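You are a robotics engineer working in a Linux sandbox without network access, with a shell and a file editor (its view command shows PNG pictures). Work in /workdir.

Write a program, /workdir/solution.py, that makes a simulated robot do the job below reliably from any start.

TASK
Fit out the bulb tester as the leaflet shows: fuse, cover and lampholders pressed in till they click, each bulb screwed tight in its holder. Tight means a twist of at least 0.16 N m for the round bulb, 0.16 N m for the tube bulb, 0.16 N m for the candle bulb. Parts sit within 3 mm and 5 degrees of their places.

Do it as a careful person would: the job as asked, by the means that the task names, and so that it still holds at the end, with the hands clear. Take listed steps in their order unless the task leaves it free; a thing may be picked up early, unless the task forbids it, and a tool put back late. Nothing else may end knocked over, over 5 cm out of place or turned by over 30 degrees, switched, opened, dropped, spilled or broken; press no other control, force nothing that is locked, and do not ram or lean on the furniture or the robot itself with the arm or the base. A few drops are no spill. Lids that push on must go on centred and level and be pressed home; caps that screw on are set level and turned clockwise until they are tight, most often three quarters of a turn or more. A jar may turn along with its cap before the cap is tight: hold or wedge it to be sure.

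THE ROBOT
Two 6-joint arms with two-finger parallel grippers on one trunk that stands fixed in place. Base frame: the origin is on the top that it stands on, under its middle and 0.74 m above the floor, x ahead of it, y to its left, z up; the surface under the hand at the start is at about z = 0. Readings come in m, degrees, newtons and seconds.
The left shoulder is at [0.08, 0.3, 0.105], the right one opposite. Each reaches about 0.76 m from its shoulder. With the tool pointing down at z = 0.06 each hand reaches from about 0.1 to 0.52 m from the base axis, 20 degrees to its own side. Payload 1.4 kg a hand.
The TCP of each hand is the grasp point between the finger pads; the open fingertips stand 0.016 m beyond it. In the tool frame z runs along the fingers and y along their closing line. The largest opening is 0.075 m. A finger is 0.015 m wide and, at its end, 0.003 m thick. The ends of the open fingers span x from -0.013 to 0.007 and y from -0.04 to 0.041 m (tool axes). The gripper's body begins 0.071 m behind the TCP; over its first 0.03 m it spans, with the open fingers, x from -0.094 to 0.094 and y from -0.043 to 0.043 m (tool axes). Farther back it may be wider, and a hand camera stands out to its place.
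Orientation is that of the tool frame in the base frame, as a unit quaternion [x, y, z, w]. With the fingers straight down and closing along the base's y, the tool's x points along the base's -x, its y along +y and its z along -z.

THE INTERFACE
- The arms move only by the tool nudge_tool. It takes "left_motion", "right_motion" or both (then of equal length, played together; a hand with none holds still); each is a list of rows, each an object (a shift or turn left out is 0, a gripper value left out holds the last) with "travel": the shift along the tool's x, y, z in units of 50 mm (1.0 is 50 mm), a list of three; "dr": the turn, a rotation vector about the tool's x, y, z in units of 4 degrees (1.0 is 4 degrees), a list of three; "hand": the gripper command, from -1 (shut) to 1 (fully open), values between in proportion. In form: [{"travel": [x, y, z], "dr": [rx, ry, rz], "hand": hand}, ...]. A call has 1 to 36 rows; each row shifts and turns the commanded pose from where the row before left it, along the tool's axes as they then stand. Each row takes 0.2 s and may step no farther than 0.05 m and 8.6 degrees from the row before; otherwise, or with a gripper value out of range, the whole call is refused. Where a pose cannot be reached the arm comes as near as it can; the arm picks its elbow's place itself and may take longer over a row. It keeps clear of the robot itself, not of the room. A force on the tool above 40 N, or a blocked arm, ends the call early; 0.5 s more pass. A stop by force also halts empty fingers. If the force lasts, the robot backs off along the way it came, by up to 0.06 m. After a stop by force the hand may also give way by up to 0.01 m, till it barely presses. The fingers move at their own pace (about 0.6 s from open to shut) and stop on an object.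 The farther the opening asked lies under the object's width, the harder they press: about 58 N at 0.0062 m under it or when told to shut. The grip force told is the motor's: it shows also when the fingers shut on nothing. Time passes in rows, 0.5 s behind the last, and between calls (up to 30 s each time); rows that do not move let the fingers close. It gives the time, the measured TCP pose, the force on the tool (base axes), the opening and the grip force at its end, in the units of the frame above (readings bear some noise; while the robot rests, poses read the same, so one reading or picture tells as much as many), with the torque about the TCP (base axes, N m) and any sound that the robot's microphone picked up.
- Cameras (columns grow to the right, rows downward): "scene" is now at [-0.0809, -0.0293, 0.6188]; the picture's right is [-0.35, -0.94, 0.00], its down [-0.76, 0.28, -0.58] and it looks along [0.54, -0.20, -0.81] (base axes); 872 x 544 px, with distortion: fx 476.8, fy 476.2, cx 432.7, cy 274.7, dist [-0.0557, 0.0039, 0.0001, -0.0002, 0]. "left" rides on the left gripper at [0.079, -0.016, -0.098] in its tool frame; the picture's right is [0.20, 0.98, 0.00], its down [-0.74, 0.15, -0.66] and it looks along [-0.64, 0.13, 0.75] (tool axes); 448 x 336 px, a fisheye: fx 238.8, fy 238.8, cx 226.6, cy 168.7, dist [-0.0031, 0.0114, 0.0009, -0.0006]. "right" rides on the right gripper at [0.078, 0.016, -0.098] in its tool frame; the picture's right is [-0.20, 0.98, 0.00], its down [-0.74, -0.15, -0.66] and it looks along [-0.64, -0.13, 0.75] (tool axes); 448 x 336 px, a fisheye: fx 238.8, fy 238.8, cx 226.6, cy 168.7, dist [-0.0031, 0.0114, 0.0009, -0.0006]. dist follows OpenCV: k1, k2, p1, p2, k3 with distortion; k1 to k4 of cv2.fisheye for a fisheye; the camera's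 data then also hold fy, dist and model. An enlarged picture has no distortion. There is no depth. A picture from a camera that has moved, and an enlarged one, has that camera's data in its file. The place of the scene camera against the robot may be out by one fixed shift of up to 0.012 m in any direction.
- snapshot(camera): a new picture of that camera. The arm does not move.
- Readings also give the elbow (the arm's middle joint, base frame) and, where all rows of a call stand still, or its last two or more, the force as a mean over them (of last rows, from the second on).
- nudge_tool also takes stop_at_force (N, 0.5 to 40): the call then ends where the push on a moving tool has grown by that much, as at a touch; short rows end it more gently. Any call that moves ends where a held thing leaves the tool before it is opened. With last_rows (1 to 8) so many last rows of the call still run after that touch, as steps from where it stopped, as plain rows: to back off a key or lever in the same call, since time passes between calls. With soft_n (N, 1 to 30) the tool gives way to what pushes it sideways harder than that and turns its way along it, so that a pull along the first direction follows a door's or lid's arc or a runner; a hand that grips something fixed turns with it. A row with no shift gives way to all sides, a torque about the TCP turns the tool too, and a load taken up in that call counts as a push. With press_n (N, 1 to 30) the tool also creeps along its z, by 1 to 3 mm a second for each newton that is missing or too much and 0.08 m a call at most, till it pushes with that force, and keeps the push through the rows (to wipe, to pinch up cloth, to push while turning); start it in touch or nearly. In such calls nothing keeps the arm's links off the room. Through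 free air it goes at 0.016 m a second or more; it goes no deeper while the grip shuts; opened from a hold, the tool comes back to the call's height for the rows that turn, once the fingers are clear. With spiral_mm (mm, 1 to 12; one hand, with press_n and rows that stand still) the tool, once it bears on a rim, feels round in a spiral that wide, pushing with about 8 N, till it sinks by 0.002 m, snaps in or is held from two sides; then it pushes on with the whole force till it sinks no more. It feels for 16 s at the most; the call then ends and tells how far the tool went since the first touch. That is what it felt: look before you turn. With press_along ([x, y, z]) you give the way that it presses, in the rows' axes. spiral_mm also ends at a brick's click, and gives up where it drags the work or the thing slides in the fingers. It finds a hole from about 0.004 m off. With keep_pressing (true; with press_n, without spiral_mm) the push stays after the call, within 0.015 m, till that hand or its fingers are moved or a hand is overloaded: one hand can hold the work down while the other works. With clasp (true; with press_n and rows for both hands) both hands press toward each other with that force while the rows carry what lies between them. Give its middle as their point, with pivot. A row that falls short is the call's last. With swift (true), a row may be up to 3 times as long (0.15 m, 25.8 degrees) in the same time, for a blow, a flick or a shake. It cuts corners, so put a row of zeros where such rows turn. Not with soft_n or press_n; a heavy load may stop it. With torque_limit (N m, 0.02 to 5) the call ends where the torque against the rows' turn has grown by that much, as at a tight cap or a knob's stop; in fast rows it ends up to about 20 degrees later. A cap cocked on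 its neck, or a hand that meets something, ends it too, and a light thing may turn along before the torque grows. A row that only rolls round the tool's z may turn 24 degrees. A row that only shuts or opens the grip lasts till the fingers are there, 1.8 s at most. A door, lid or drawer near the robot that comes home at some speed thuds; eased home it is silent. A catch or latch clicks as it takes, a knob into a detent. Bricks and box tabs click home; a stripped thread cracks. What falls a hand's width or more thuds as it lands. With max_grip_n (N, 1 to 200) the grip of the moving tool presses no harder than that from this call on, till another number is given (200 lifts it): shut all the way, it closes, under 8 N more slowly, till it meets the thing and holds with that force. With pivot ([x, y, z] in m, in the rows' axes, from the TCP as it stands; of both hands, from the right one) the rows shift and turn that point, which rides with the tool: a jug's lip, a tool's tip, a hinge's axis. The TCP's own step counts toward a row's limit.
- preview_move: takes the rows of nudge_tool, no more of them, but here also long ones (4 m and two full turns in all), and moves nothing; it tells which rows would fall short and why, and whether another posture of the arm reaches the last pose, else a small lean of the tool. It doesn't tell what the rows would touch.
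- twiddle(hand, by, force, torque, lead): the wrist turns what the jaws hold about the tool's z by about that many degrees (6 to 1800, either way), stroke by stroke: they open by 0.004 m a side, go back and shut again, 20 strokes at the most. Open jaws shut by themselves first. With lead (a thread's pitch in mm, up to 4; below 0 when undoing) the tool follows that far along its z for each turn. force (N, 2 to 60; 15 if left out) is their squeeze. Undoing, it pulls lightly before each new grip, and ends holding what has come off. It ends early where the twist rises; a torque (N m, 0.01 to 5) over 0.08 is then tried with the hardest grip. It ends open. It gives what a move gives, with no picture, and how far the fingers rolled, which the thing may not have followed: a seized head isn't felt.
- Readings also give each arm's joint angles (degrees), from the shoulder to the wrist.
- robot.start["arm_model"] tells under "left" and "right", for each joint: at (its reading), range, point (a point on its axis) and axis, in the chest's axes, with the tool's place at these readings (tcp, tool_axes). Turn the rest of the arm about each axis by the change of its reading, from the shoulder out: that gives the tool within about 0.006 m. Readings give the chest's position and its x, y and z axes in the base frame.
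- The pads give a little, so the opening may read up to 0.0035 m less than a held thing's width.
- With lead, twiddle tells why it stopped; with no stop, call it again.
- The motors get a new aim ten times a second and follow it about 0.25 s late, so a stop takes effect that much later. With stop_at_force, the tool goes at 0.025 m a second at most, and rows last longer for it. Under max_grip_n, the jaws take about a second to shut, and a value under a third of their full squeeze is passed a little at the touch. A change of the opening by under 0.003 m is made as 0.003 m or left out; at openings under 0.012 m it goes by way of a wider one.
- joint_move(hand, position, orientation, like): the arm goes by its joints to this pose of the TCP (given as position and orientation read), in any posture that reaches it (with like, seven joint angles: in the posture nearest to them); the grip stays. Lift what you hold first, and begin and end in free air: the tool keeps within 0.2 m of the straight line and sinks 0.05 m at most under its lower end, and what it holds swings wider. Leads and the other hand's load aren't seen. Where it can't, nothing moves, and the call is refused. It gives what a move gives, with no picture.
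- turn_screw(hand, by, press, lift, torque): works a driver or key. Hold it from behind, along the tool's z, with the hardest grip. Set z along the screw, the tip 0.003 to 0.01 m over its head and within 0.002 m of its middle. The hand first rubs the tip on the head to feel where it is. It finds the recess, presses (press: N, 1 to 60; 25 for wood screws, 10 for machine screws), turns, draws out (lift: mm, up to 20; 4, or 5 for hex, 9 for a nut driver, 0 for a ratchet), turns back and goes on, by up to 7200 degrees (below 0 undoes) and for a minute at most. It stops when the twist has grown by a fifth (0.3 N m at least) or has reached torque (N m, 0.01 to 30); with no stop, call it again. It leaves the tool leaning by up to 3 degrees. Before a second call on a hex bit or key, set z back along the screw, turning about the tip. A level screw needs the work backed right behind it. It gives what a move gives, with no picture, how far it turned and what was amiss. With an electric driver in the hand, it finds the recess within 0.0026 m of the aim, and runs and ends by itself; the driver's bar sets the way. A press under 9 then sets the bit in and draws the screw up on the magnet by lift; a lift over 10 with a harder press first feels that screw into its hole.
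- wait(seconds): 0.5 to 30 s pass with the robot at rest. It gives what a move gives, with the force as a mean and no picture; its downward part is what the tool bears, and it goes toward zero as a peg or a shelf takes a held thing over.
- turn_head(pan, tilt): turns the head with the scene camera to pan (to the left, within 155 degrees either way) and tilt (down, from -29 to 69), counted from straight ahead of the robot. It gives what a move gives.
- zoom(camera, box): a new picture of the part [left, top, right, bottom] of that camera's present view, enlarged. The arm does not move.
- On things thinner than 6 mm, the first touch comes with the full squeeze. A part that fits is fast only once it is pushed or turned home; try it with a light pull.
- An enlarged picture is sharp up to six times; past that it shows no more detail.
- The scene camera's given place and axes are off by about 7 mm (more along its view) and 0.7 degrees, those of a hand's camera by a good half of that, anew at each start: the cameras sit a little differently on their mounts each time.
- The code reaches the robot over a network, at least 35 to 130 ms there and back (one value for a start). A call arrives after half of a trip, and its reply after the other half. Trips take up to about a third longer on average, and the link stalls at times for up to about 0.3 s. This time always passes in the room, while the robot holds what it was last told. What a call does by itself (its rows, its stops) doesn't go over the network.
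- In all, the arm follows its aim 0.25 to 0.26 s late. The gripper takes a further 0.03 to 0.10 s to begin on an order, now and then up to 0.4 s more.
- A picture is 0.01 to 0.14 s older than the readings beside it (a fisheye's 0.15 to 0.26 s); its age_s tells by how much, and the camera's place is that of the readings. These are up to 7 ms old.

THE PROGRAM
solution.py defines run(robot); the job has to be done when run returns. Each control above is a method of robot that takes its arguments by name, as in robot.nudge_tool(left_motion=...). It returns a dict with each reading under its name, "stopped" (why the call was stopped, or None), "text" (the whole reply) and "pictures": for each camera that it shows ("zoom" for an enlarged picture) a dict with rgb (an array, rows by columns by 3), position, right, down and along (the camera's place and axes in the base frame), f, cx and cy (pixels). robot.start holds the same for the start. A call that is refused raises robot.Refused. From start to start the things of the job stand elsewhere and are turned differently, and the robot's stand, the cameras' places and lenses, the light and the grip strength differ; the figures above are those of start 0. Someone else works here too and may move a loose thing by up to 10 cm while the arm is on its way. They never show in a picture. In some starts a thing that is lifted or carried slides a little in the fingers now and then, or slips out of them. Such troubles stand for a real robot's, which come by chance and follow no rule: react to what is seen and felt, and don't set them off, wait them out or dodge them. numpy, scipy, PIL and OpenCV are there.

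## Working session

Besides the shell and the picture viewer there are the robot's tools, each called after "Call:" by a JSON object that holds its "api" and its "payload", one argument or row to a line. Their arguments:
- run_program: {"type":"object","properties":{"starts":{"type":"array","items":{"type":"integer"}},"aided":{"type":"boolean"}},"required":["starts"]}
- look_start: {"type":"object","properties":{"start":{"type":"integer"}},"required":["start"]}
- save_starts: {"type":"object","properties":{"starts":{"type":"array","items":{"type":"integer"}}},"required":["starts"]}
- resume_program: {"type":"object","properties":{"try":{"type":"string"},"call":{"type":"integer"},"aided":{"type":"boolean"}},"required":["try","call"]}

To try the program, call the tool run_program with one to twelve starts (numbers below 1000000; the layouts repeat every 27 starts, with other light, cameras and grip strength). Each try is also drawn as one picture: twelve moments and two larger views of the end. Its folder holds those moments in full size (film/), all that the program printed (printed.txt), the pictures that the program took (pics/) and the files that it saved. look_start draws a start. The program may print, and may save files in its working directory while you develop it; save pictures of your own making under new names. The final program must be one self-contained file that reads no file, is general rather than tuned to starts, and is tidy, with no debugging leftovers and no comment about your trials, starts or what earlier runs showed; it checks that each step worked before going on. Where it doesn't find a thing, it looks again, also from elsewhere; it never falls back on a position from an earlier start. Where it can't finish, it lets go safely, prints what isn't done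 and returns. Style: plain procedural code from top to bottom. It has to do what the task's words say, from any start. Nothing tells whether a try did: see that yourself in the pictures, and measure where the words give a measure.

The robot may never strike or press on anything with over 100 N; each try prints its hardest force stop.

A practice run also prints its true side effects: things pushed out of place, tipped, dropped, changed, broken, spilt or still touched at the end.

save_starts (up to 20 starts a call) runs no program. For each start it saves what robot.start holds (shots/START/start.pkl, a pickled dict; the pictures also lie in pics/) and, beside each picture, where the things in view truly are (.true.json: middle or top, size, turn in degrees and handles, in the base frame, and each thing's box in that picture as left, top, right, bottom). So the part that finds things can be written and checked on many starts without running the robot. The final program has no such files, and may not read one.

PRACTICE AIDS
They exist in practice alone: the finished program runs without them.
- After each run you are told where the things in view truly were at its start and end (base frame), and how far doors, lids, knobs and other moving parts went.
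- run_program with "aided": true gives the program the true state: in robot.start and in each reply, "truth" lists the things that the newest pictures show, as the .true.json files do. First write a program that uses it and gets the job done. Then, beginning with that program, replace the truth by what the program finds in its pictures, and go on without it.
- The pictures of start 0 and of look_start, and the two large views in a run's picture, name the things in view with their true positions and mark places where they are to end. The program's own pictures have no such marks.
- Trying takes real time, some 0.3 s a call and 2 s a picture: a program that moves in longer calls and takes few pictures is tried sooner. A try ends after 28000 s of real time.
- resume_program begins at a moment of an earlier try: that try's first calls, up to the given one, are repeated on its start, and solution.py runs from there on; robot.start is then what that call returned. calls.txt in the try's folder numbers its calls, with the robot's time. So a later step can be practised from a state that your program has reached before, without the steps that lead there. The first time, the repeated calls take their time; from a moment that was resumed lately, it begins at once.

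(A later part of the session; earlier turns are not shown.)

```bash
cd /workdir && cat src/b_vision.py
```

```text
# ---------------------------------------------------------------- pictures

UNSEEN = 0.3


def camera_pose(shot):
    T = shift(shot["position"])
    T[:3, :3] = Rotation.from_matrix(np.array([shot["right"], shot["down"], shot["along"]]).T).as_matrix()
    return T


def project(picture, P):
    """Pixels of points given in the camera's frame. "lens" corrects the focal length and the picture's middle."""
    x, y, z = P[..., X], P[..., Y], P[..., Z]
    if picture.get("model") == "fisheye":
        r = np.hypot(x, y) + 1e-9
        angle = np.arctan2(r, z)
        scale = angle * np.polyval(np.r_[picture["dist"][::-1], 1], angle ** 2) / r
    else:
        scale = 1 / np.maximum(z, 0.002)
        if "dist" in picture:
            r2 = np.minimum((x * x + y * y) * scale ** 2, 2.5)
            scale = scale * (1 + r2 * (picture["dist"][0] + r2 * picture["dist"][1]))
    longer, right, down = picture.get("lens", (0, 0, 0))
    scale = scale * (1 + longer)
    return np.stack([picture["cx"] - 0.5 + picture["f"] * (x * scale + right),
                     picture["cy"] - 0.5 + picture.get("fy", picture["f"]) * (y * scale + down)], -1)


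def pixels(picture, points):
    return project(picture, carry(inv(picture["pose"]), points))


def pick_pixels(image, uv, *layer):
    rows = np.clip(uv[..., 1] + 0.5, 0, image.shape[0] - 1).astype(int)
    columns = np.clip(uv[..., 0] + 0.5, 0, image.shape[1] - 1).astype(int)
    return image[(rows, columns) + layer]


def bluish(rgb):
    r, g, b = np.moveaxis(cv2.GaussianBlur(rgb, (0, 0), 1.5).astype(float), -1, 0)
    return (b > 1.2 * r) & (b > g) & (g > 55)


def white_balance(rgb):
    """Gains that give the blue bench top its usual hue."""
    gains = np.array([95, 125, 143]) / np.median(rgb[bluish(rgb)], axis=0)
    return gains / gains.mean()


def between(value, low, high, soft):
    return np.clip(np.minimum(value - low, high - value) / soft + 0.5, 0, 1)


def colour_maps(picture):
    """For each pixel, how well it agrees with each of COLOURS."""
    if "maps" not in picture:
        r, g, b = np.moveaxis(cv2.GaussianBlur(picture["rgb"], (0, 0), 0.7) * picture["gains"] + 8, -1, 0)
        red, blue, light = np.log(r / g), np.log(b / g), np.maximum(np.maximum(r, g), b)
        pale = between(red, -0.16, 0.18, 0.06) * between(blue - red, -0.44, 0.16, 0.08) * between(light, 75, 999, 30)
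        paper, lit = (cv2.morphologyEx(m, cv2.MORPH_CLOSE, np.ones((9, 9))) for m in (pale, light))
        ink = cv2.blur(paper * (light < 0.65 * lit) * (picture["masked"] == 0), (71, 71))
        maps = np.dstack([
            between(red, -0.16, 0.12, 0.06) * between(blue, -0.28, 0.12, 0.08) * between(light, 72, 999, 30),
            pale,
            between(red, 0.72, 9, 0.2) * between(light, 45, 999, 30),
            between(red + 0.2 * blue, 0.17, 0.78, 0.08) * between(light, 22, 145, 20),
            between(red, -0.06, 0.22, 0.08) * between(blue, -9, -0.38, 0.15) * between(light, 60, 999, 30),
            between(red, -9, -0.22, 0.1) * between(blue, -9, -0.15, 0.1) * between(light, 45, 999, 20),
            between(red, -9, 0.3, 0.15) * between(light - 25 * red, -99, 76, 20),
            between(red, 0.11, 9, 0.06) * between(red + 0.2 * blue, -9, 0.2, 0.06) * between(blue, -9, -0.27, 0.1),
            between(red, -0.19, 0.15, 0.08) * between(blue, -0.33, 0.15, 0.1) * between(light, 50, 999, 30),
            paper * between(ink, 0.008, 9, 0.008),
        ]).astype(np.float32)
        maps[picture["masked"] > 0] = UNSEEN
        maps[[0, -1]] = maps[:, [0, -1]] = UNSEEN
        picture["maps"] = maps
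    return picture["maps"]


def colour_match(picture, maps, model, poses):
    """For each pose, how far the model's colours fill its outline and stop there."""
    C = (inv(picture["pose"]) @ poses).astype(np.float32)
    P = carry(C, model["spots"].astype(np.float32))
    normals = model["normals"].astype(np.float32) @ np.swapaxes(C[:, :3, :3], 1, 2)
    facing = -np.einsum("ijk,ijk->ij", P, normals) / np.sqrt(np.einsum("ijk,ijk->ij", P, P))
    inside = pick_pixels(maps, project(picture, P), model["colours"])
    outside = pick_pixels(maps, project(picture, P + 1.25 * model["halo"] * normals), model["colours"])
    front, rim = np.maximum(facing, 0), np.maximum(1 - np.abs(facing) / 0.35, 1e-6)
    if model.get("flat"):
        return ((inside - UNSEEN - 0.02) * front / (P * P).sum(2)).mean(1)
    return (inside * front).sum(1) / front.sum(1) - 0.7 * (outside * rim).sum(1) / rim.sum(1)


def colour_search(picture, maps, model, poses, freedom, keep=3):
    """Improves the most promising of the poses by random steps; gives the best few as (match, pose)."""
    scores = np.concatenate([colour_match(picture, maps, model, poses[i:i + 500]) for i in range(0, len(poses), 500)])
    found = []
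    for _ in range(keep):
        first = best = poses[scores.argmax()]
        for size in (2, 2, 1.5, 1, 0.7, 0.5, 0.3, 0.15):
            steps = rng.normal(size=(150, 6)) * rng.uniform(size=(150, 6)) * freedom * size
            steps[0] = 0
            tried = colour_match(picture, maps, model, nudged(best, steps, model["middle"]))
            best = nudged(best, steps[tried.argmax()], model["middle"])
        found.append((tried.max(), best))
        for T in (first, best):
            away = gap(T, poses, model["middle"])
            scores[(norm(away[:, :3], axis=1) < 0.3 * model["reach"]) & (norm(away[:, 3:], axis=1) < 0.6)] = -1
    return sorted(found, key=lambda item: -item[0])


def edge_strength(picture, uv, across, reach):
    """Colour contrast along short lines across the expected edges."""
    image = picture["rgb"].astype(np.float32)
    line = uv[:, None] + across[:, None] * np.arange(-reach - 1, reach + 2)[:, None]
    along = (across[:, ::-1] * [1, -1])[:, None]
    colour = np.mean([cv2.remap(image, (line + k * along).astype(np.float32), None, cv2.INTER_LINEAR,
                                borderMode=cv2.BORDER_REPLICATE) for k in range(-2, 3)], axis=0)
    return norm(colour[:, 2:] - colour[:, :-2], axis=2) / np.sqrt(colour[:, 1:-1].mean(2) + 10)


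def edge_terms(picture, model, T, reach):
    """How each visible edge point moves with the pose (6) and the lens (3), and the contrast across it."""
    eye = picture["pose"][:3, 3]
    P, ways = edge_points(model, carry(inv(T), eye))
    uv = pixels(picture, carry(T, P))
    seen = (uv > 3).all(1) & (uv < np.array(picture["rgb"].shape[1::-1]) - 4).all(1)
    seen &= pick_pixels(picture["masked"], uv) == 0
    for other, place in [(model, T)] + [item for item in picture["screens"] if item[0] is not model]:
        seen[seen] = ~screened(other, place, carry(T, P[seen]), eye)
    if not seen.any():
        return np.zeros((0, 9)), np.zeros((0, 2 * reach + 1))
    P, uv = P[seen], uv[seen]
    across = unit(pixels(picture, carry(T, P + 1e-4 * ways[seen])) - uv)[:, ::-1] * [1, -1]
    moved = pixels(picture, carry(nudged(T, 1e-6 * np.eye(6), model["middle"]), P))
    slopes = np.c_[((moved - uv) * across).sum(2).T / 1e-6, ((uv - [picture["cx"], picture["cy"]]) * across).sum(1),
                   across * picture["f"]]
    picture["drawn"] = uv  #D
    return slopes, edge_strength(picture, uv, across, reach)


def all_edge_terms(views, T, reach):
    terms = [edge_terms(picture, model, T, reach) for picture, model in views]
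    return np.vstack([t[0] for t in terms]), np.vstack([t[1] for t in terms])


def edge_search(views, T, freedom):
    """The pose near T that lays most of the model's edges on contrast. views: (picture, model) pairs."""
    slopes = all_edge_terms(views, T, 1)[0][:, :6]
    if len(slopes) < 10:
        return T
    reach = int(np.clip(2.5 * np.percentile(norm(slopes * freedom, axis=1), 70), 6, 70))
    slopes, contrast = all_edge_terms(views, T, reach)
    some = rng.permutation(len(slopes))[:350]
    slopes, contrast = slopes[some, :6], np.minimum(contrast[some], 5).astype(np.float32)
    steps = rng.normal(size=(3000, 6)) * freedom
    steps[0] = 0
    for blur in np.geomspace(max(0.08 * reach, 1), 0.7, 6):
        soft = cv2.GaussianBlur(cv2.dilate(contrast, np.ones((1, 2 * int(blur) + 1))), (0, 1), blur)
        soft[:, [0, -1]] = 0
        places = np.clip(steps @ slopes.T + reach + 0.5, 0, 2 * reach).astype(int)
        scores = soft[np.arange(len(soft)), places].mean(1) - 0.01 * ((steps / freedom) ** 2).sum(1)
        elite = steps[np.argsort(-scores)[:40]]
        a, b, c = elite[rng.integers(40, size=(3, 800))]
        steps = np.vstack([elite, a + 0.5 * (b - c)])
    return nudged(T, elite[0], views[0][1]["middle"])


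def edge_fit(views, T, freedom, widths=(3, 2, 1.5, 1)):
    """Fits the pose to the nearest edges. Gives it with the share of edge points that found an edge."""
    start, middle = T, views[0][1]["middle"]
    for width in widths:
        reach = int(2.5 * width) + 2
        slopes, contrast = all_edge_terms(views, T, reach)
        if len(slopes) < 10:
            return dict(pose=T, share=0.0, count=0)
        inner, offsets = contrast[:, 1:-1], np.arange(1 - reach, reach)
        peaks = (inner >= contrast[:, :-2]) & (inner > contrast[:, 2:]) & (inner > 0.8)
        i, j = np.arange(len(inner)), (peaks * np.sqrt(inner) * np.exp(-0.5 * (offsets / width) ** 2)).argmax(1)
        a, b, c = contrast[i, j], contrast[i, j + 1], contrast[i, j + 2]
        miss = offsets[j] + peaks[i, j] * 0.5 * (a - c) / np.minimum(a - 2 * b + c, -1e-6)
        J, step = slopes[:, :6], np.zeros(6)
        for scale in (1, 0.8, 0.7):
            weight = peaks[i, j] * np.minimum(b / 4, 1) / (1 + ((miss - J @ step) / (width * scale)) ** 2) ** 2
            step = np.linalg.solve(J.T @ (J * weight[:, None]) + np.diag(4 / freedom ** 2),
                                   J.T @ (weight * miss) - 4 * gap(start, T, middle) / freedom ** 2)
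        T = nudged(T, step, middle)
    miss = miss - J @ step
    good = peaks[i, j] & (np.abs(miss) < np.maximum(1.2, 0.0004 * norm(J[:, :3], axis=1)))
    return dict(pose=T, share=good.mean(), count=good.sum(), firmness=slopes.T @ (slopes * weight[:, None]),
                miss=miss, weight=weight,  #D
                pull=slopes.T @ (weight * miss))


def without_known(picture, model):
    """The colour maps with the other known things blanked out."""
    known = np.zeros(picture["rgb"].shape[:2], np.uint8)
    for other, T in picture["screens"]:
        if other is not model and "skin" in other:
            P = carry(inv(picture["pose"]) @ T, other["skin"])
            if (P[:, Z] > 0.02).any():
                outline = cv2.convexHull(project(picture, P[P[:, Z] > 0.02]).astype(np.int32))
                cv2.fillConvexPoly(known, outline, 1 if COLOURS[other["colours"][0]] == "wood" else 2)
    known = cv2.dilate(known, np.ones((3, 3)))
    maps = colour_maps(picture).copy()
    maps[known == 2] = UNSEEN
    for colour in ("wood", "brown", "yellow"):
        maps[known == 1, COLOURS.index(colour)] = UNSEEN
    return maps


def candidates(picture, name, near=None, within=0.0, keep=4):
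    """Likely resting poses of a thing on the bench, best first."""
    model = MODELS[name]
    maps = without_known(picture, model)
    if near is None:
        places = rng.uniform([-0.1, -0.95, 0], [0.9, 0.45, 0], (300000, 3))
    else:
        places = near + rng.uniform(-within, within, (20000, 3))
    bench = np.zeros(maps.shape[:2], np.uint8)
    top = cv2.erode(bluish(picture["rgb"]).astype(np.uint8), np.ones((9, 9)))
    if top.any():
        cv2.fillConvexPoly(bench, cv2.convexHull(cv2.findNonZero(top)), 1)
    if near is None:
        places = places[pick_pixels(bench, pixels(picture, places)) > 0]
    likely = maps[..., model["colours"][np.abs(model["spots"][:, Z] - model["middle"][Z]).argmin()]] > 0.6
    blobs = cv2.connectedComponents(cv2.dilate((likely | (name == "leaflet")).astype(np.uint8), None))[1]
    found = []
    for rest in model["rests"]:
        places[:, Z] = carry(rest, model["middle"])[Z]
        blob = pick_pixels(blobs, pixels(picture, places))
        chances = (blob > 0) / np.bincount(blob)[blob] ** (0.6 if model["reach"] < 0.06 else 0)
        if blob.any():
            count = 1200 if near is not None else 20000 if model["reach"] > 0.15 else 5000
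            spots = rng.choice(places, count, p=chances / chances.sum())
            poses = shift(spots * [1, 1, 0]) @ spin(Z, rng.uniform(0, 2 * np.pi, count)) @ rest
            found += colour_search(picture, maps, model, poses, spread(150 * model["reach"], 0, 0, 12), keep)
    for _, T in list(found):
        T = nudged(T, [0, 0, 0, 0, 0, np.pi], model["middle"])
        found.append((colour_match(picture, maps, model, T[None])[0] - 0.02, T))
    return sorted(found, key=lambda item: -item[0])


def best_fit(picture, name, guesses, freedom):
    """Fits each guessed pose to the edges and gives the fit that agrees best with the picture."""
    model = MODELS[name]
    maps, views = without_known(picture, model), [(picture, model)]
    fits = [edge_fit(views, edge_search(views, T, freedom), freedom) for T in guesses]
    for fit in fits:
        fit["match"] = colour_match(picture, maps, model, fit["pose"][None])[0]
    best = max(fits, key=lambda fit: fit["match"] + fit["share"], default=dict(match=0, share=0, count=0))
    if fits: edge_terms(picture, model, best["pose"], 1); shown(picture, "%s %.2f %.2f %d" % (name, best["match"], best["share"], best["count"]))  #D
    return best
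```

```bash
cd /workdir && cat src/e_looking.py
```

```text
# ---------------------------------------------------------------- looking

PARKED = rad([0, -25, 80, 0, 0, 0])
OUT_OF_SIGHT = rad([-140, 20, 90, 60, 0, 0])
SEARCH_ORDER = ["fuse cover", "tube bulb", "bulb block", "candle bulb", "fuse cradle", "brown lampholder",
                "black lampholder", "round bulb", "white lampholder", "cartridge fuse"]
FURNITURE = ["tester", "leaflet", "bulb block", "fuse cradle"]


def look(w, camera, points=None):
    """A picture from the "scene" or the "hand" camera, enlarged around the points if any are given."""
    arm = w.arm
    source = "scene" if camera == "scene" else arm.side
    mount = true_mount(arm, arm.errors)
    if points is None:
        picture = w.views[source] = w.robot.snapshot(camera=source)["pictures"][source]
    else:
        whole = w.views[source]
        uv = pixels(dict(whole, pose=w.head_fix @ camera_pose(whole) if camera == "scene" else arm.tool @ mount),
                    points)
        size = np.array(whole["rgb"].shape[1::-1])
        border = np.array([0, 0] if camera == "scene" else [60, 10])
        low, high = np.clip([uv.min(0), uv.max(0)], border, size - border)
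        half = np.maximum((high - low) / 2, 38)
        middle = np.clip((low + high) / 2, half, size - half)
        picture = w.robot.zoom(camera=source, box=np.r_[middle - half, middle + half].astype(int).tolist())
        picture = picture["pictures"]["zoom"]
    picture = dict(picture, gains=w.gains[source], screens=surroundings(w))
    if camera == "scene":
        picture.update(pose=w.head_fix @ camera_pose(picture), tool=arm.tool)
        balls = [arm_balls(a.q, a.foot, a.opening) for a in (arm, w.idle)]
        middles, radii = (np.concatenate(part) for part in zip(*balls))
        picture["masked"] = ball_mask(picture, middles[radii > 0.01], radii[radii > 0.01] + 0.004)
    else:
        tool = true_tool(arm, arm.errors, camera_pose(picture) @ inv(arm.told_mount))
        picture.update(pose=tool @ mount, tool=tool, lens=arm.errors[LENS], masked=0)
    picture["masked"] = picture["masked"] | finger_mask(picture, picture["tool"], arm.opening)
    if w.held:
        picture["screens"].append((MODELS[w.held], picture["tool"] @ inv(w.grip)))
    return picture


def around(name, T, margin):
    """Points that enclose a thing with a margin."""
    P = carry(T, MODELS[name]["skin"][:60])
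    return P + margin * unit(P - P.mean(0))


def overview(w, pan, tilt):
    """A picture from the head, whose place is corrected by where the tester appears in it."""
    take_readings(w, w.robot.turn_head(pan=pan, tilt=tilt))
    picture = look(w, "scene")
    guesses = [w.things["tester"]] if "tester" in w.things else [T for _, T in candidates(picture, "tester", keep=5)]
    fit = best_fit(picture, "tester", guesses, spread(10, 15, 0.7, 3))
    if fit["share"] > 0.6 and fit["count"] > 150:
        close = look(w, "scene", around("tester", fit["pose"], 0.01))
        T = best_fit(close, "tester", [fit["pose"]], spread(2, 3, 0.7, 0.7))["pose"]
        level = shift(T[:3, 3] * [1, 1, 0]) @ spin(Z, np.arctan2(T[Y, X], T[X, X])) @ MODELS["tester"]["rests"][0]
        w.head_fix = w.things.setdefault("tester", level) @ inv(T) @ w.head_fix
        picture.update(pose=w.head_fix @ camera_pose(picture), screens=surroundings(w))
    return picture


def find_leaflet(w, picture):
    guesses = [T for match, T in candidates(picture, "leaflet", keep=6) if match > 0.1]
    fit = best_fit(picture, "leaflet", 2 * guesses, spread(15, 6, 1, 5))
    if fit["share"] > 0.7 and fit["count"] > 30:
        w.things["leaflet"] = fit["pose"]


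def at_rest(name, T):
    """Whether this is one of the ways in which the thing lies on the bare bench."""
    return any(abs(T[Z, 3] - rest[Z, 3]) < 0.003 and abs(abs(T[Z, Z]) - abs(rest[Z, Z])) < 0.05
               for rest in MODELS[name]["rests"])


def resting_fit(picture, name, T, doubt):
    middle = MODELS[name]["middle"]
    guesses = [pose for match, pose in candidates(picture, name, carry(T, middle), doubt, keep=2)[:8] if match > 0.2]
    fit = best_fit(picture, name, [T] + guesses, spread(2, 0.4, 0.4, 6))
    turned = nudged(fit["pose"], np.outer(rad([0, -30, -15, 15, 30, 45]), [0, 0, 0, 0, 0, 1]), middle)
    return best_fit(picture, name, turned, spread(0.7, 0.4, 0.4, 5))


def free_fit(picture, name, T):
    """Fits a thing that lies about where T appears, but at any height and any tilt."""
    model, count = MODELS[name], 3000
    middle = carry(T, model["middle"])
    ray = picture["pose"][:3, 3] - middle
    places = middle + np.outer(rng.uniform(0.005, 0.075, count) - middle[Z], ray / ray[Z])
    poses = shift(places + rng.normal(size=(count, 3)) * model["reach"] / 6)
    poses[:, :3, :3] = Rotation.random(count, rng).as_matrix()
    guesses = colour_search(picture, without_known(picture, model), model, poses @ shift(-model["middle"]),
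                            spread(3, 3, 10, 10), 6)
    fit = best_fit(picture, name, [T, T] + [pose for _, pose in guesses], spread(3, 3, 6, 6))
    fit = best_fit(picture, name, fit["pose"] @ spin(Z, rad(np.arange(-30, 60, 15))), spread(3, 3, 6, 6))
    return best_fit(picture, name, [fit["pose"]] * 2, spread(3, 3, 3, 3))


def inspect(w, camera, name, T, any_pose=True):
    """Takes a close look for a thing near T. Gives its pose, or None if it isn't there."""
    picture = look(w, camera, around(name, T, 0.022))
    if at_rest(name, T):
        fit = resting_fit(picture, name, T, 0.012)
    else:
        fit = best_fit(picture, name, [T] * 3, spread(2, 2, 3, 3))
    if any_pose and fit["share"] < 0.78:
        free = free_fit(picture, name, fit["pose"])
        clear = carry(free["pose"], MODELS[name]["skin"])[:, Z].min() > -0.008
        if clear and free["share"] > max(0.7, fit["share"] + 0.08) and free["count"] > max(60, fit["count"]):
            note("FREE FIT", fit["share"], fit["count"], carry(free["pose"], MODELS[name]["middle"]) * 1000, free["pose"][2, 2])  #D
            fit = free
    note("inspect", camera, name, fit["match"], fit["share"], fit["count"])  #D
    share, count = (0.55, 30) if fit["match"] > 0.42 else (0.75, 80)
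    return fit["pose"] if fit["share"] > share and fit["count"] > count else None


def find_in(w, picture, camera, name):
    """Looks closely at the likeliest places of a thing in a picture, and notes it if it is there."""
    picture["screens"] = surroundings(w)
    tried = []
    for match, T in candidates(picture, name, keep=9 // len(MODELS[name]["rests"])):
        middle = carry(T, MODELS[name]["middle"])
        if match > 0.25 and len(tried) < 5 and all(norm(middle - other) > 0.02 for other in tried):
            tried.append(middle)
            pose = inspect(w, camera, name, T, any_pose=name not in FURNITURE)
            if pose is not None:
                w.things[name] = pose
                return


def survey(w):
    """Takes the arm out of the head camera's way and finds all that is not yet known."""
    go(w, OUT_OF_SIGHT)
    for pan, tilt in ((-25, 56), (-55, 56), (15, 56)):
        missing = [name for name in SEARCH_ORDER if name not in w.things]
        if missing:
            picture = overview(w, pan, tilt)
            if pan == -25:
                find_leaflet(w, picture)
                places = rng.uniform([0, -0.8, 0], [0.7, 0.3, 0], (3000, 3))
                blue = cv2.erode(bluish(picture["rgb"]).astype(np.uint8), np.ones((15, 15)), borderValue=0)
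                w.bench = places[pick_pixels(blue, pixels(picture, places)) > 0]
            for name in missing:
                find_in(w, picture, "scene", name)


def check_things(w):
    """Looks for the loose things that the head camera should see but doesn't. Tells whether one has moved."""
    picture, moved = look(w, "scene"), False
    for name in [name for name in SEARCH_ORDER if name in w.things and name not in w.done]:
        model, T = MODELS[name], w.things[name]
        uv = pixels(picture, around(name, T, 0.01))
        hidden = pick_pixels(np.pad(picture["masked"][1:-1, 1:-1], 1, constant_values=1), uv).mean() > 0.1
        if at_rest(name, T) and not hidden and colour_match(picture, colour_maps(picture), model, T[None])[0] < 0.3:
            pose = inspect(w, "scene", name, T, any_pose=False)
            if pose is None or norm(gap(T, pose, model["middle"])[:3]) > 0.008:
                note("MOVED", name)  #D
                del w.things[name]
                find_in(w, picture, "scene", name)
                moved = True
    return moved


def search_by_hand(w, name):
    """Looks with the hand camera where the head can't: behind the things that stand on the bench, then all over."""
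    eye = camera_pose(w.views["scene"])[:3, 3]
    places = rng.uniform([0, -0.8, 0.005], [0.7, 0.3, 0.005], (6000, 3))
    places = places[(room_at(w, places, 0.002) > 0) & (norm(places - w.arm.foot[:3, 3], axis=1) < 0.72)]
    worth = 1.0 + 15 * np.any([screened(model, T, places, eye) for model, T in surroundings(w)], axis=0)
    worth *= np.exp(-norm(places - w.things["tester"][:3, 3], axis=1) / 0.15)
    options = viewpoints(w, places, 0.2, 0.3)[:150]
    in_view = []
    for camera in tool_pose(options, w.arm.foot) @ w.arm.told_mount:
        x, y, z = carry(inv(camera), places).T
        seen = (np.abs(x) < 0.6 * z) & (np.abs(y + 0.2 * z) < 0.35 * z) & (z < 0.4)
        for model, T in surroundings(w):
            seen[seen] = ~screened(model, T, places[seen], camera[:3, 3])
        in_view.append(seen)
    for _ in range(8):
        if name not in w.things:
            best = (in_view @ worth).argmax()
            worth[in_view[best]] /= 5
            go(w, options[best], rest=4)
            find_in(w, look(w, "hand"), "hand", name)


def first_look(w):
    """Finds the two large things before an arm moves, then parks the left arm."""
    for pan, tilt in ((-12, 50), (20, 50), (-45, 50)):
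        find_leaflet(w, overview(w, pan, tilt))
        if "leaflet" in w.things:
            break
    change_arms(w)
    go(w, PARKED)
    change_arms(w)


# ---------------------------------------------------------------- gauging the arm and its camera

def note_sighting(arm, picture, fit, read, looseness):
    """Keeps a fit of the tester (with the tool's pose as read) or of the fingers (without) as a measurement."""
    doubt = inv(fit["firmness"] + np.eye(9))
    weights = np.linalg.cholesky(inv(doubt / 2 + np.diag(np.r_[looseness, 0, 0, 0] ** 2))).T
    arm.sightings.append(SimpleNamespace(eye=picture["pose"], pose=fit["pose"], read=read, weights=weights,
                                         best=doubt @ fit["pull"] + np.r_[np.zeros(6), picture["lens"]]))


def solve_errors(w):
    """Finds the errors of the joints, the foot and the hand camera that explain all sightings."""
    arm = w.arm
    eye, pose, weights, best = (np.array([getattr(s, key) for s in arm.sightings])
                                for key in ("eye", "pose", "weights", "best"))
    tester = np.array([s.read is not None for s in arm.sightings])
    reads = np.array([s.read for s in arm.sightings if s.read is not None])

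    def misses(errors):
        steps = gap(pose, eye @ inv(true_mount(arm, errors)))
        if tester.any():
            seen = inv(true_tool(arm, errors, reads) @ true_mount(arm, errors)) @ w.things["tester"]
            steps[tester] = gap(pose[tester], eye[tester] @ seen, MODELS["tester"]["middle"])
        return np.c_[steps, np.tile(errors[LENS], (len(steps), 1))] - best

    def weighted(x):
        return np.r_[(weights @ misses(x * LIKELY_ERRORS)[..., None]).ravel(), x]

    arm.errors = least_squares(weighted, arm.errors / LIKELY_ERRORS, loss="soft_l1", f_scale=2).x * LIKELY_ERRORS
    arm.misses = (misses(arm.errors) + best)[:, :6]  #D
    take_readings(w, w.reply)


def gauge_fingers(w):
    """Finds where the hand camera sits from the outline of the fingers."""
    arm, views = w.arm, []
    for opening in (0.048, 0.075):
        set_jaws(w, opening)
        picture = look(w, "hand", carry(arm.tool, np.vstack(jaw_model(arm.opening + 0.02)["lines"]) + [0, 0, 0.01]))
        picture.update(pose=true_mount(arm, arm.errors), masked=0 * picture["masked"], screens=[])
        picture["rgb"] = np.minimum(picture["rgb"], 90)
        views.append((picture, jaw_model(arm.opening)))
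    freedom = spread(4, 4, 0.7, 0.7)
    fits = [edge_fit(views, edge_search(views, edge_search(views, np.eye(4), freedom), freedom / 3), 3 * freedom)
            for _ in range(4)]
    fit = max(fits, key=lambda fit: fit["share"])
    for p, m in views: edge_terms(p, m, fit["pose"], 1); shown(p, "fingers %.2f" % fit["share"])  #D
    note("fingers", np.array([f["share"] for f in fits]), gap(np.eye(4), fit["pose"]) * 1000)  #D
    if fit["share"] > 0.7:
        note_sighting(arm, views[0][0], fit, None, spread(0.4, 0.4, 0.4, 0.4))
        solve_errors(w)


def viewpoints(w, targets, near, far, count=3000):
    """Free postures in which the hand camera looks at one of the targets from between near and far."""
    slant = rng.uniform(0, rad(55), count)
    eyes = (shift(rng.choice(targets, count)) @ spin(Z, rng.uniform(-np.pi, np.pi, count)) @ spin(Y, np.pi - slant)
            @ spin(Z, rng.uniform(-np.pi, np.pi, count)) @ shift(np.outer(rng.uniform(near, far, count), -UP)))
    q = posture_for(eyes @ spin(X, rad(-10)) @ inv(true_mount(w.arm, w.arm.errors)), w.arm.foot)
    q = q[joint_room(w.arm, q) > rad(4)]
    return q[clearance(w, q, 0.075).min(1) > 0.9 * ROOM]


def sight_tester(w):
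    """Measures the tester with the hand camera and refines the arm's errors by it."""
    tester, model = w.things["tester"], MODELS["tester"]
    picture = look(w, "hand", around("tester", tester, 0.02))
    guesses = [tester]
    if len(w.arm.sightings) < 6:
        doubt = spread(15, 15, 3, 3)
        poses = nudged(tester, rng.normal(size=(1500, 6)) * doubt * 1.5, model["middle"])
        guesses += [T for _, T in colour_search(picture, colour_maps(picture), model, poses, doubt, 4)]
    T = best_fit(picture, "tester", guesses, spread(4, 4, 1.5, 1.5))["pose"]
    halves = [model["skin"][side * model["skin"][:, X] > 0] * 1.05 for side in (1, -1)]
    views = [(look(w, "hand", carry(T, half)), model) for half in halves]
    fit = edge_fit(views, edge_search(views, T, spread(1, 1, 0.5, 0.5)), spread(5, 5, 2, 2))
    note("tester", fit["share"], fit["count"], gap(tester, fit["pose"]) * 1000)  #D
    if fit["share"] > 0.65 and fit["count"] > 150:
        note_sighting(w.arm, picture, fit, camera_pose(picture) @ inv(w.arm.told_mount), spread(0.6, 0.6, 0.15, 0.15))
        solve_errors(w)


def gauge_arm(w):
    """Looks at the tester from postures that differ as much as they can."""
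    arm = w.arm
    options = viewpoints(w, carry(w.things["tester"], mm([[x, 0, 30] for x in range(-100, 101, 20)])), 0.18, 0.28)
    chosen = [options[norm(options[:, 4:], axis=1).argmin()]]
    for _ in range(11):
        chosen.append(options[cdist(options, chosen, w=[4, 2, 2, 1, 1.5, 0.4]).min(1).argmax()])
    for count in range(len(chosen)):
        go(w, chosen.pop(cdist([arm.q], chosen).argmin() if count else 0), rest=4)
        if sum(s.read is None for s in arm.sightings) < 2:
            gauge_fingers(w)
        sight_tester(w)
    note("errors", np.degrees(arm.errors[:12]), arm.errors[12:] * 1000, "\n", arm.misses * 1000)  #D
    if len(arm.sightings) < 7:
        raise Setback("the hand camera could not be gauged")
```

```bash
cd /workdir && cat src/f_grips.py
```

```text
# ---------------------------------------------------------------- the parts, their places and their grips

def grip_at(point, tilt, inset, turn=0):
    """The tool's pose in a part's frame that has the point between the pads, inset mm from their ends."""
    on_pad = mm([min(6 - inset, -2.5), 0, 16 - inset])
    return shift(mm(point)) @ spin(Z, rad(turn)) @ spin(Y, rad(180 + tilt)) @ shift(-on_pad)


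def part(name, place, twins, grips, **facts):
    """twins: the turns that leave the part as it is; grips: (tool pose, width, cost of using it at the place)."""
    pad = mm([[x, side, z] for z in range(-28, 17, 4) for x in np.linspace(0.82 * z - 20, 6, 8) for side in (1, -1)])
    grips = [(G, width / 1000, cost) for G, width, cost in grips
             if distance(MODELS[name], carry(G, pad * [1.15, width / 2, 1.1])).min() > -0.0003]
    poses, widths, costs = map(np.array, zip(*grips))
    return SimpleNamespace(name=name, place=place, twins=twins, grips=poses, widths=widths, costs=costs, **facts)


def turns(count):
    return spin(Z, np.linspace(0, 2 * np.pi, count, endpoint=False))


def both_ways(*tilts):
    return sorted({sign * tilt for tilt in tilts for sign in (1, -1)})


def fuse_part():
    grips = [(grip_at([0, 0, 0], 90 + tilt, 4 - abs(tilt) / 10), 10.1, abs(tilt) / 5) for tilt in both_ways(0, 6)]
    return part("cartridge fuse", shift(mm([120, 0, 45.7])) @ spin(Y, rad(90)),
                np.concatenate([turns(24), spin(X, np.pi) @ turns(24)]), grips, steady=1, entry=0.007,
                seat=0, squeeze=45, mate="tester")


def cover_part():
    grips = [(grip_at([x, 0, 18], tilt, 11, turn), width, abs(tilt) / 30 + abs(x) / 5 + turn / 200)
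             for tilt in both_ways(0, 15, 30, 40, 50, 90)
             for x, turn, width in ((0, 0, 34), (18, 0, 34), (-18, 0, 34), (0, 90, 58))]
    return part("fuse cover", shift(mm([120, 0, 30])), turns(2), grips, steady=3, entry=0.021, seat=0, squeeze=45,
                mate="tester")


def holder_part(name, x):
    width = 2000 * MODELS[name]["profile"][0, 1]
    grips = [(grip_at([0, 0, height], tilt, inset, turn), width, abs(tilt) / 60 + 2 / inset)
             for tilt in both_ways(0, 15, 30, 40, 46, 52, 58, 65, 75, 90, 115, 135, 160)
             for turn in range(0, 90, 15) for height, inset in ((30, 12), (34, 8))]
    return part(name, shift(mm([x, 0, 22])), turns(4), grips, steady=2, entry=0.008, seat=0.006, squeeze=45,
                mate="tester")


def bulb_part(name, holder, height):
    width = 2000 * MODELS[name]["profile"][:, 1].max()
    grips = [(grip_at([0, 0, height], tilt, inset), width, abs(tilt) / 100 + 4 / inset)
             for tilt in both_ways(0, 20, 35, 50, 60, 70, 80, 90, 105, 120, 135, 160) for inset in (8, 11)]
    return part(name, holder.place @ shift(mm([0, 0, 27])), turns(24), grips, steady=1, entry=0.017, seat=0.01,
                squeeze=32, mate=holder.name, waist=height)


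NEVER = 99.0
TIGHT = 0.16
HOLDERS = [holder_part("white lampholder", -125), holder_part("black lampholder", -40),
           holder_part("brown lampholder", 40)]
BULBS = [bulb_part("round bulb", HOLDERS[0], 56), bulb_part("tube bulb", HOLDERS[1], 62),
         bulb_part("candle bulb", HOLDERS[2], 58)]
PARTS = [fuse_part(), cover_part()] + HOLDERS + BULBS
BACK = shift([0, 0, -0.04])
PADS = mm([-3, 0, 8])


def access_cost(w, part, tools, opening, touching=NEVER):
    """How tight it is for the open hand to come to each of these poses, and to leave it upward."""
    stations = np.stack([tools, tools @ shift(BACK[:3, 3] / 2), tools @ BACK, shift(0.025 * UP) @ tools], -3)
    q = posture_for(stations, w.arm.foot)
    joints, balls = joint_room(w.arm, q).min(-1), hand_balls(opening)
    ok = joints > 0
    ok[ok] = (carry(tools[ok], balls[:, :3])[..., Z] - balls[:, 3]).min(1) > -0.006
    costs = np.full(ok.shape, NEVER)
    if ok.any():
        body, fingers = clearance(w, q[ok].reshape(-1, 6), opening, skip=[part.name]).reshape(-1, 4, 2).min(1).T
        costs[ok] = np.minimum(2 * np.exp(-body / 0.008) + 2 * np.exp(-fingers / 0.002) + np.exp(-joints[ok] / rad(5))
                               + 2 * np.abs(tools[ok][:, Z, Y]) + 0.1 * norm(q[ok][:, 0, 4:], axis=1), NEVER)
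        costs[ok] += touching * ((body < 0.001) | (fingers < 0))
    return costs


def grip_options(w, part, poses, grips, openings):
    """For each pose of the part and each grip: the cost of taking or leaving it so, and the tool's pose."""
    tools = poses[:, None, None] @ part.twins @ grips[:, None]
    costs = np.zeros(tools.shape[:3])
    for opening in set(openings):
        costs[:, openings == opening] = access_cost(w, part, tools[:, openings == opening], opening)
    best = costs.argmin(2)
    return costs.min(2), tools[(*np.indices(best.shape), best)]


def pinch(model, grips):
    """Centres each grip on what lies between its pads. Gives the grips, their widths and how unsure they are."""
    x, y, z = np.moveaxis(carry(inv(grips).astype(np.float32), model["cloud"]), -1, 0)
    inset = np.minimum(np.minimum(0.006 - x, 0.016 - z), (x + 0.02 - 0.82 * z) / 1.3)
    outer, inner, touch = [], [], []
    for out in (y, -y):
        outer.append(np.where(inset > -0.002, out, -0.05).max(1))
        inner.append(np.where(inset > 0.004, out, -0.1).max(1))
        at = (inset > -0.002) & (out > outer[-1][:, None] - 0.0004)
        touch.append(np.array([(x * at).sum(1), (z * at).sum(1)]) / (at.sum(1) + 1e-6))
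    widths = np.maximum(outer[0] + outer[1], 0.005)
    slope, skew = np.subtract(outer, inner).max(0) / 0.006, norm(touch[0] - touch[1], axis=0) / widths
    lever = norm(carry(inv(grips), model["middle"][None])[:, 0, ::2] - touch[0].T, axis=1)
    unsure = 10 * slope + 8 * skew + 30 * lever + NEVER * ((widths > 0.068) | (z.min(1) < -0.05))
    return grips @ shift(np.outer(outer[0] - outer[1], [0, 0.5, 0])), widths, unsure


def awkward_grip(w, part):
    """Searches for any grip that can take a part which lies far off or close to something: (grip, width, opening)."""
    model, T, count = MODELS[part.name], w.things[part.name], 20000
    core = carry(T, model["middle"] + rng.choice(model["skin"] - model["middle"], count) * [0.3, 0.3, 0.8])
    tools = (shift(core) @ spin(Z, rng.uniform(-np.pi, np.pi, count)) @ spin(Y, np.pi - rng.uniform(0, 1.2, count))
             @ spin(Z, rng.uniform(-np.pi, np.pi, count)) @ shift(mm([1, 0, -11])))
    tools = tools[joint_room(w.arm, posture_for(tools, w.arm.foot)) > rad(1)][:1000]
    if not len(tools):
        return None
    for size in np.geomspace(1, 0.15, 12):
        grips, widths, costs = pinch(model, inv(T) @ tools)
        tools, openings = T @ grips, np.round(widths / 0.002 + 2.5) * 0.002
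        for opening in set(openings):
            costs[openings == opening] += access_cost(w, part, tools[openings == opening], opening, 2)
        order = np.argsort(costs)[:25]
        steps = rng.normal(size=(200, 6)) * spread(2, 2, 7, 7) * size
        tools = np.concatenate([tools[order], nudged(tools[rng.choice(order, 200)], steps, mm([0, 0, 11]))])
    best = order[0]
    note("awkward", part.name, costs[best], pinch(model, grips[[best]])[2], widths[best] * 1000, "at", carry(grips[best], mm([0, 0, 11])) * 1000, "y up", tools[0][2, 1])  #D
    return grips[best], widths[best], openings[best]


def goal_pose(w, part):
    return w.things["tester"] @ part.place


def free_rests(w, part, count):
    """Poses in which the part could be set down on a clear patch of the bench."""
    model = MODELS[part.name]
    places = w.bench[norm(w.bench - FEET["right"][:3, 3], axis=1) < 0.55]
    places = places[room_at(w, places + 0.02 * UP, model["reach"], [part.name]) > 0.02]
    rests = rng.choice(model["rests"][:part.steady], count)
    return shift(rng.choice(places, count)) @ spin(Z, rng.uniform(0, 2 * np.pi, count)) @ rests


def plan_move(w, part):
    """Chooses a grip and where to take the part with it: to its place, or else to where it can be gripped anew."""
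    poses = np.array([w.things[part.name], goal_pose(w, part)])
    grips, widths, openings = part.grips, part.widths, part.widths + 0.012
    if grip_options(w, part, poses[:1], grips, openings)[0].min() > 3.5:
        extra = awkward_grip(w, part)
        if extra:
            grips, widths, openings = (np.concatenate([old, [new]]) for old, new in zip((grips, widths, openings), extra))
    costs, tools = grip_options(w, part, poses, grips, openings)
    costs[1] += np.r_[part.costs, NEVER][:len(grips)]
    for good_enough in (4, 7, 9, 12, NEVER):
        onward = np.r_[NEVER, 0, np.full(len(poses) - 2, NEVER)]
        for _ in range(2):
            onward[2:] = 1.5 + (costs[2:] + (costs + onward[:, None]).min(0)).min(1)
        total = costs[0] + costs + onward[:, None]
        stop, grip = np.unravel_index(total.argmin(), total.shape)
        if total.min() < good_enough:
            note("plan", part.name, "stop", stop, "cost", total.min(), costs[0, grip], costs[stop, grip], "tilts", np.degrees(np.arccos(-tools[[0, stop], grip, 2, 2])), np.sign(tools[[0, stop], grip, 2, 0]))  #D
            return SimpleNamespace(take=tools[0, grip], width=widths[grip], opening=openings[grip],
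                                   rest=None if stop == 1 else poses[stop])
        if costs[0].min() >= NEVER:
            break
        more = free_rests(w, part, 25)
        more_costs, more_tools = grip_options(w, part, more, grips, openings)
        poses, costs, tools = map(np.concatenate, ((poses, more), (costs, more_costs), (tools, more_tools)))
    raise Setback("no way to grip the " + part.name)
```

```bash
cd /workdir && cat src/g_handling.py
```

```text
# ---------------------------------------------------------------- taking and carrying a part

def nearest_twin(part, T, like):
    options = T @ part.twins
    return options[norm(gap(like, options)[:, 3:], axis=1).argmin()]


def raised(T, height):
    return shift(height * UP) @ T


def held_pose(w):
    return w.arm.tool @ inv(w.grip)


def reach_for(w, part):
    """Brings the open hand before the part and checks that it and its neighbours are still where they were."""
    for _ in range(4):
        known, move = w.things[part.name], plan_move(w, part)
        if w.arm.opening > move.opening + 0.002:
            set_jaws(w, move.opening)
        go(w, posture_for(move.take @ BACK, w.arm.foot))
        set_jaws(w, move.opening)
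        others_moved = check_things(w)
        seen = inspect(w, "hand", part.name, known)
        if seen is None:
            w.things.pop(part.name, None)
            raise Setback("the %s is not where it was" % part.name)
        seen = w.things[part.name] = nearest_twin(part, seen, known)
        change = gap(known, seen, MODELS[part.name]["middle"])
        note("hand sees", part.name, change[:3] * 1000, np.degrees(change[3:]))  #D
        if not others_moved and norm(change[:3]) < 0.006 and norm(change[3:]) < rad(8):
            move.take = seen @ inv(known) @ move.take
            return move
    raise Setback("the %s does not keep still" % part.name)


def take(w, part):
    move = reach_for(w, part)
    settle(w, move.take @ shift(BACK[:3, 3] * 0.6), 0.0018)
    settle(w, move.take, 0.0012)
    set_jaws(w, 0, max_grip_n=part.squeeze)
    if abs(w.arm.opening + 0.001 - move.width) > 0.005:
        raise Setback("the grip on the %s missed" % part.name)
    centred = w.arm.tool @ shift((inv(w.arm.tool) @ move.take)[:3, 3] * [0, 1, 0])
    w.held, w.grip = part.name, inv(w.things.pop(part.name)) @ centred
    return move


def measure_grip(w, pictures):
    """Fits how the held part sits in the fingers. Gives how far that is from what was thought."""
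    model, freedom = MODELS[w.held], np.r_[mm([1.5, 0.5, 1.5]), rad([2, 4, 2])]
    views = [(dict(p, pose=inv(p["tool"]) @ p["pose"], screens=[(m, inv(p["tool"]) @ T) for m, T in p["screens"]]),
              model) for p in pictures]
    best = dict(share=0, count=0)
    for slip in rad([0, 0, 0, -10, 10, -20, 20, -35, 35, -50, 50, -70, 70]):
        T = shift(PADS) @ spin(Y, slip) @ shift(-PADS) @ inv(w.grip)
        if slip:
            T = edge_search(views, T, 2.5 * freedom)
        fit = edge_fit(views, edge_search(views, T, freedom), freedom)
        best = max(best, fit, key=lambda fit: fit["share"] * min(fit["count"], 50))
        if slip and best["share"] > 0.8:
            break
    if best["share"] < 0.6 or best["count"] < 25:
        raise Setback("can't see how the %s sits in the fingers" % w.held)
    for p, m in views: edge_terms(p, m, best["pose"], 1); shown(p, "held %.2f %d" % (best["share"], best["count"]))  #D
    d = gap(inv(w.grip), best["pose"], carry(w.grip, PADS)); note("held", best["share"], best["count"], d[:3] * 1000, np.degrees(d[3:]))  #D
    change, w.grip = norm(gap(inv(w.grip), best["pose"])[:3]), inv(best["pose"])
    return change


def lower_onto(w, T):
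    """Lowers the held part with a few newtons at most, steering it over the pose T."""
    arm, goal, stuck = w.arm, T @ w.grip, 0
    while stuck < 2:
        height = gap(goal, arm.tool)[Z]
        strain = gap(*tool_pose(np.array([arm.read, arm.aim]), arm.foot))[:3]
        step = np.clip(strain + gap(arm.tool, raised(goal, height - 0.0045))[:3], -0.01, 0.01) - strain
        slide(w, shift(arm.tool[:3, 3] + step - goal[:3, 3]) @ goal)
        stuck += strain[Z] < -0.003 and height - gap(goal, arm.tool)[Z] < 0.001 or height < -0.01
        note("   lower", gap(goal, arm.tool)[:3] * 1000, "strain", (strain + step) * 1000, "F", np.array(w.reply["right_force"]))  #D


def let_go(w, opening):
    relax(w)
    w.things[w.held], w.held = held_pose(w), None
    away = w.arm.tool @ BACK
    set_jaws(w, opening)
    slide(w, raised(away, 0.003))


def set_down(w, part, rests):
    """Sets the held part down in the first of the resting poses if it can, else in the handiest of them."""
    opening = w.arm.opening + 0.012
    costs, tools = grip_options(w, part, rests, w.grip[None], np.array([opening]))
    best = 0 if costs[0, 0] < NEVER else costs.argmin()
    if costs[best, 0] >= NEVER:
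        raise Setback("no place to set the %s down" % part.name)
    go(w, posture_for(raised(tools[best, 0], 0.022), w.arm.foot))
    slide(w, raised(tools[best, 0], 0.006))
    lower_onto(w, tools[best, 0] @ inv(w.grip))
    let_go(w, opening)
    w.things[part.name] = rests[best]


def bring(w, part):
    """Takes the part and holds it over its place; on the way it is set down and gripped anew as often as needed."""
    for _ in range(5):
        move = take(w, part)
        slide(w, raised(move.take, 0.025), rest=2)
        measure_grip(w, [look(w, "hand", around(part.name, held_pose(w), 0.012))])
        costs, tools = grip_options(w, part, goal_pose(w, part)[None], w.grip[None], np.array([move.opening]))
        if move.rest is None and costs[0, 0] < NEVER:
            go(w, posture_for(raised(tools[0, 0], part.entry + 0.015), w.arm.foot))
            return tools[0, 0] @ inv(w.grip)
        rests = free_rests(w, part, 40)
        set_down(w, part, rests if move.rest is None else np.concatenate([[move.rest], rests]))
    raise Setback("no grip brings the %s to its place" % part.name)


# ---------------------------------------------------------------- setting a part in and pressing it home

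def set_trim(w, trim):
    w.arm.trim = trim
    take_readings(w, w.reply)


def trim_arm(w, picture, name):
    """Takes out what is left of the arm's error in this posture, by where a fixed thing appears to the hand."""
    views, T = [(picture, MODELS[name])], w.things[name]
    fit = edge_fit(views, edge_search(views, T, spread(1, 1, 0.2, 0.2)), spread(1.2, 1.2, 0.3, 0.3))
    shown(picture, "trim %.2f %d" % (fit["share"], fit["count"]))  #D
    d = gap(w.arm.tool, T @ inv(fit["pose"]) @ w.arm.tool); note("trim", fit["share"], fit["count"], d[:3] * 1000, np.degrees(d[3:]))  #D
    if fit["share"] > 0.6 and fit["count"] > 40:
        change = T @ inv(fit["pose"])
        set_trim(w, change @ w.arm.trim)
        picture.update(pose=change @ picture["pose"], tool=change @ picture["tool"])


def line_up(w, part, goal):
    """Holds the part straight over its place, as both cameras see it."""
    for height in part.entry + mm([11, 9, 9]):
        settle(w, raised(goal, height) @ w.grip, 0.0025)
        close = look(w, "hand", np.vstack([around(part.name, held_pose(w), 0.015), around(part.name, goal, 0.03)]))
        trim_arm(w, close, part.mate)
        if measure_grip(w, [close, look(w, "scene", around(part.name, held_pose(w), 0.01))]) < 0.002:
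            break
    settle(w, raised(goal, part.entry + 0.005) @ w.grip, 0.0008)


def bends_for(arm, forces):
    """How far the aim of each soft joint must lie past it for the pads to exert these forces."""
    levers = gap(arm.tool, tool_pose(arm.q + 1e-6 * np.eye(6), arm.foot), PADS)[:, :3] / 1e-6
    return forces @ levers.T / STIFFNESS


def push(w, forces):
    """Exerts these forces one after the other, and then none."""
    aims = np.vstack([w.arm.aim, w.arm.read + bends_for(w.arm, forces), w.arm.read])
    nudge(w, np.vstack([np.linspace(a, b, int(np.abs(b - a).sum() / rad(5)) + 2)[1:] for a, b in zip(aims, aims[1:])]))


def wiggle(w):
    a = np.linspace(0, 4 * np.pi, 24)
    push(w, np.c_[3.5 * np.sin(a / 4) * np.cos(a), 3.5 * np.sin(a / 4) * np.sin(a), 0 * a - 4])


def press_home(w):
    """Presses the held part down, harder each time, till it clicks or the wrist can't bear more."""
    for force in (12, 20, 28, 35):
        bends = bends_for(w.arm, -force * UP)
        if "snap" not in w.heard and np.abs(bends).max() < rad(20) and joint_room(w.arm, w.arm.q + bends) > 0:
            push(w, np.outer([0.3, 0.6, 1, 1, 1, 1, 0.5], -force * UP))
            note("press", force, w.heard, w.arm.tool[2, 3] * 1000)  #D
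    return "snap" in w.heard


def set_in(w, part):
    """Brings the part and lowers it into its place. All but a bulb are pressed as well."""
    goal = bring(w, part)
    for _ in range(3):
        line_up(w, part, goal)
        lower_onto(w, goal)
        if gap(goal, held_pose(w))[Z] > part.seat + (part.entry - part.seat) * 0.3 + 0.0008:
            wiggle(w)
            note("WIGGLED", gap(goal, held_pose(w))[:3] * 1000)  #D
        if part.mate == "tester":
            press_home(w)
        note("set in", part.name, gap(goal, held_pose(w))[:3] * 1000)  #D
        if "snap" in w.heard or gap(goal, held_pose(w))[Z] < min(part.seat + 0.003, part.entry - 0.0015):
            let_go(w, w.arm.opening + 0.012)
            return
        slide(w, raised(goal, part.entry + 0.015) @ w.grip)
    raise Setback("the %s does not go in" % part.name)


def in_place(w, part, slack):
    """Whether the part is known to stand in its place, or at most slack above it."""
    goal = goal_pose(w, part)
    miss = gap(goal, nearest_twin(part, w.things[part.name], goal))
    return norm(miss[:2]) < 0.003 + slack / 5 and -0.004 < miss[Z] < 0.003 + slack and norm(miss[3:5]) < rad(12)


def click_in(w, part):
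    if not in_place(w, part, part.seat):
        set_in(w, part)
    if "snap" not in w.heard:
        move = take(w, part)
        if not press_home(w):
            raise Setback("the %s does not click" % part.name)
        let_go(w, move.opening)


# ---------------------------------------------------------------- screwing a bulb in

def plan_stroke(w, part, opening):
    """The longest clockwise sweep of tool poses about the bulb's axis; the hand leans only where that gains much."""
    loose, best = raised(goal_pose(w, part), part.seat), []
    for tilt in (0, -10, 10, -20, 20, -30, 30):
        tools = loose @ spin(Z, -rad(np.arange(0, 720, 5))) @ grip_at([0, 0, part.waist], tilt, 11)
        q = posture_for(tools, w.arm.foot)
        free = joint_room(w.arm, q) > rad(2.5)
        if free.any():
            free[free] = clearance(w, q[free], opening, skip=[part.name]).min(1) > 0.008
            sweep = max(np.split(tools, np.flatnonzero(~free)), key=len)[1:]
            best = sweep if len(sweep) > 1.15 * len(best) else best
    if len(best) < 8:
        raise Setback("no room to turn the " + part.name)
    note("stroke", 5 * len(best), np.degrees(np.arccos(-best[0][2, 2])))  #D
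    return best


def plan_way_in(w, sweep, opening):
    """A pose of the sweep at which the open fingers can come round the bulb, and the pose to come from."""
    ways = shift(mm([[0, 0, -55], [0, 0, -40], [-30, 0, -35], [-38, 0, -15], [-42, 0, 0]]))
    stations = (sweep[:, None] @ ways).reshape(-1, 4, 4)
    q = posture_for(stations, w.arm.foot)
    room = np.minimum(joint_room(w.arm, q) - rad(2), rad(4)) / 4
    room[room > 0] = np.minimum(room[room > 0], clearance(w, q[room > 0], opening).min(1))
    best = (room - 2e-5 * np.arange(len(room))).argmax()
    note("way in", best // len(ways), best % len(ways), room[best] * 1000)  #D
    return best // len(ways), stations[best]


def swing(w, sweep, index):
    """Turns the open hand about the bulb to that pose of the sweep."""
    now = norm(gap(w.arm.tool, sweep)[:, 3:], axis=1).argmin()
    if now != index:
        travel(w, posture_for(sweep[np.linspace(now, index, abs(now - index) + 1).astype(int)], w.arm.foot), 0.2)
    settle(w, sweep[index], 0.0012)


def twist(w):
    return w.reply[w.arm.side + "_wrist_torque"][Z]


def tighten(w, part):
    """Turns on in small steps. Tells whether the twist rose to well over what is asked, friction allowed for."""
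    axis, twists = shift(goal_pose(w, part)[:3, 3]), []
    for _ in range(14):
        T = axis @ spin(Z, -rad(2.5)) @ inv(axis) @ w.arm.tool
        if joint_room(w.arm, posture_for(T, w.arm.foot) + w.arm.aim - w.arm.read) < 0:
            break
        slide(w, T, rest=2)
        twists.append(twist(w))
        if min(twists[-2:]) > 2.5 * TIGHT and len(twists) > 1 or len(twists) > 3 and max(twists) < TIGHT:
            break
    note("twists", np.array(twists))  #D
    return len(twists) > 1 and min(twists[-2:]) > 2.5 * TIGHT


def look_at_bulb(w, part):
    """Measures by the hand camera how high the bulb stands over its seat."""
    trim_arm(w, look(w, "hand", around(part.mate, w.things[part.mate], 0.06)), "tester")
    seen = inspect(w, "hand", part.name, w.things.pop(part.name))
    if seen is not None:
        w.things[part.name] = seen
    if seen is None or not in_place(w, part, part.entry - 0.003):
        raise Setback("the %s is not in its holder" % part.name)
    note("bulb at", gap(goal_pose(w, part), seen)[:3] * 1000, np.degrees(np.arccos(seen[2, 2])))  #D
    return gap(goal_pose(w, part), seen)[Z]


def screw_in(w, part):
    if not in_place(w, part, part.entry - 0.003):
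        set_in(w, part)
    opening = part.widths[0] + 0.016
    sweep = plan_stroke(w, part, opening)
    index, station = plan_way_in(w, sweep, opening)
    set_jaws(w, opening)
    go(w, posture_for(station, w.arm.foot), rest=3)
    height = np.clip(look_at_bulb(w, part), 0, part.seat)
    settle(w, sweep[index], 0.002)
    tight, turned = False, 0
    while not tight and turned < 1800:
        stroke = raised(sweep, height - part.seat)
        swing(w, stroke, 0)
        set_jaws(w, 0, max_grip_n=part.squeeze)
        start = w.arm.tool
        nudge(w, aims_along(w.arm, posture_for(raised(stroke, -0.005), w.arm.foot), 0.18, 0), torque_limit=0.22)
        tight = bool(w.reply["stopped"]) and tighten(w, part)
        turned += 5 * max(norm(gap(w.arm.tool, sweep)[:, 3:], axis=1).argmin(), 12)
        height = max(height + min(gap(start, w.arm.tool)[Z], 0), 0)
        note("screw", turned, height * 1000, tight, [(t["centre"][2], t["yaw"], t["tilt"]) for t in w.reply.get("truth") or [] if t["name"] == part.name])  #D
        relax(w)
        set_jaws(w, opening)
    swing(w, raised(sweep, height - part.seat), index)
    settle(w, station, 0.004)
    w.things[part.name] = raised(goal_pose(w, part), height)
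    if look_at_bulb(w, part) > 0.004 or not tight:
        raise Setback("the %s does not screw home" % part.name)
```

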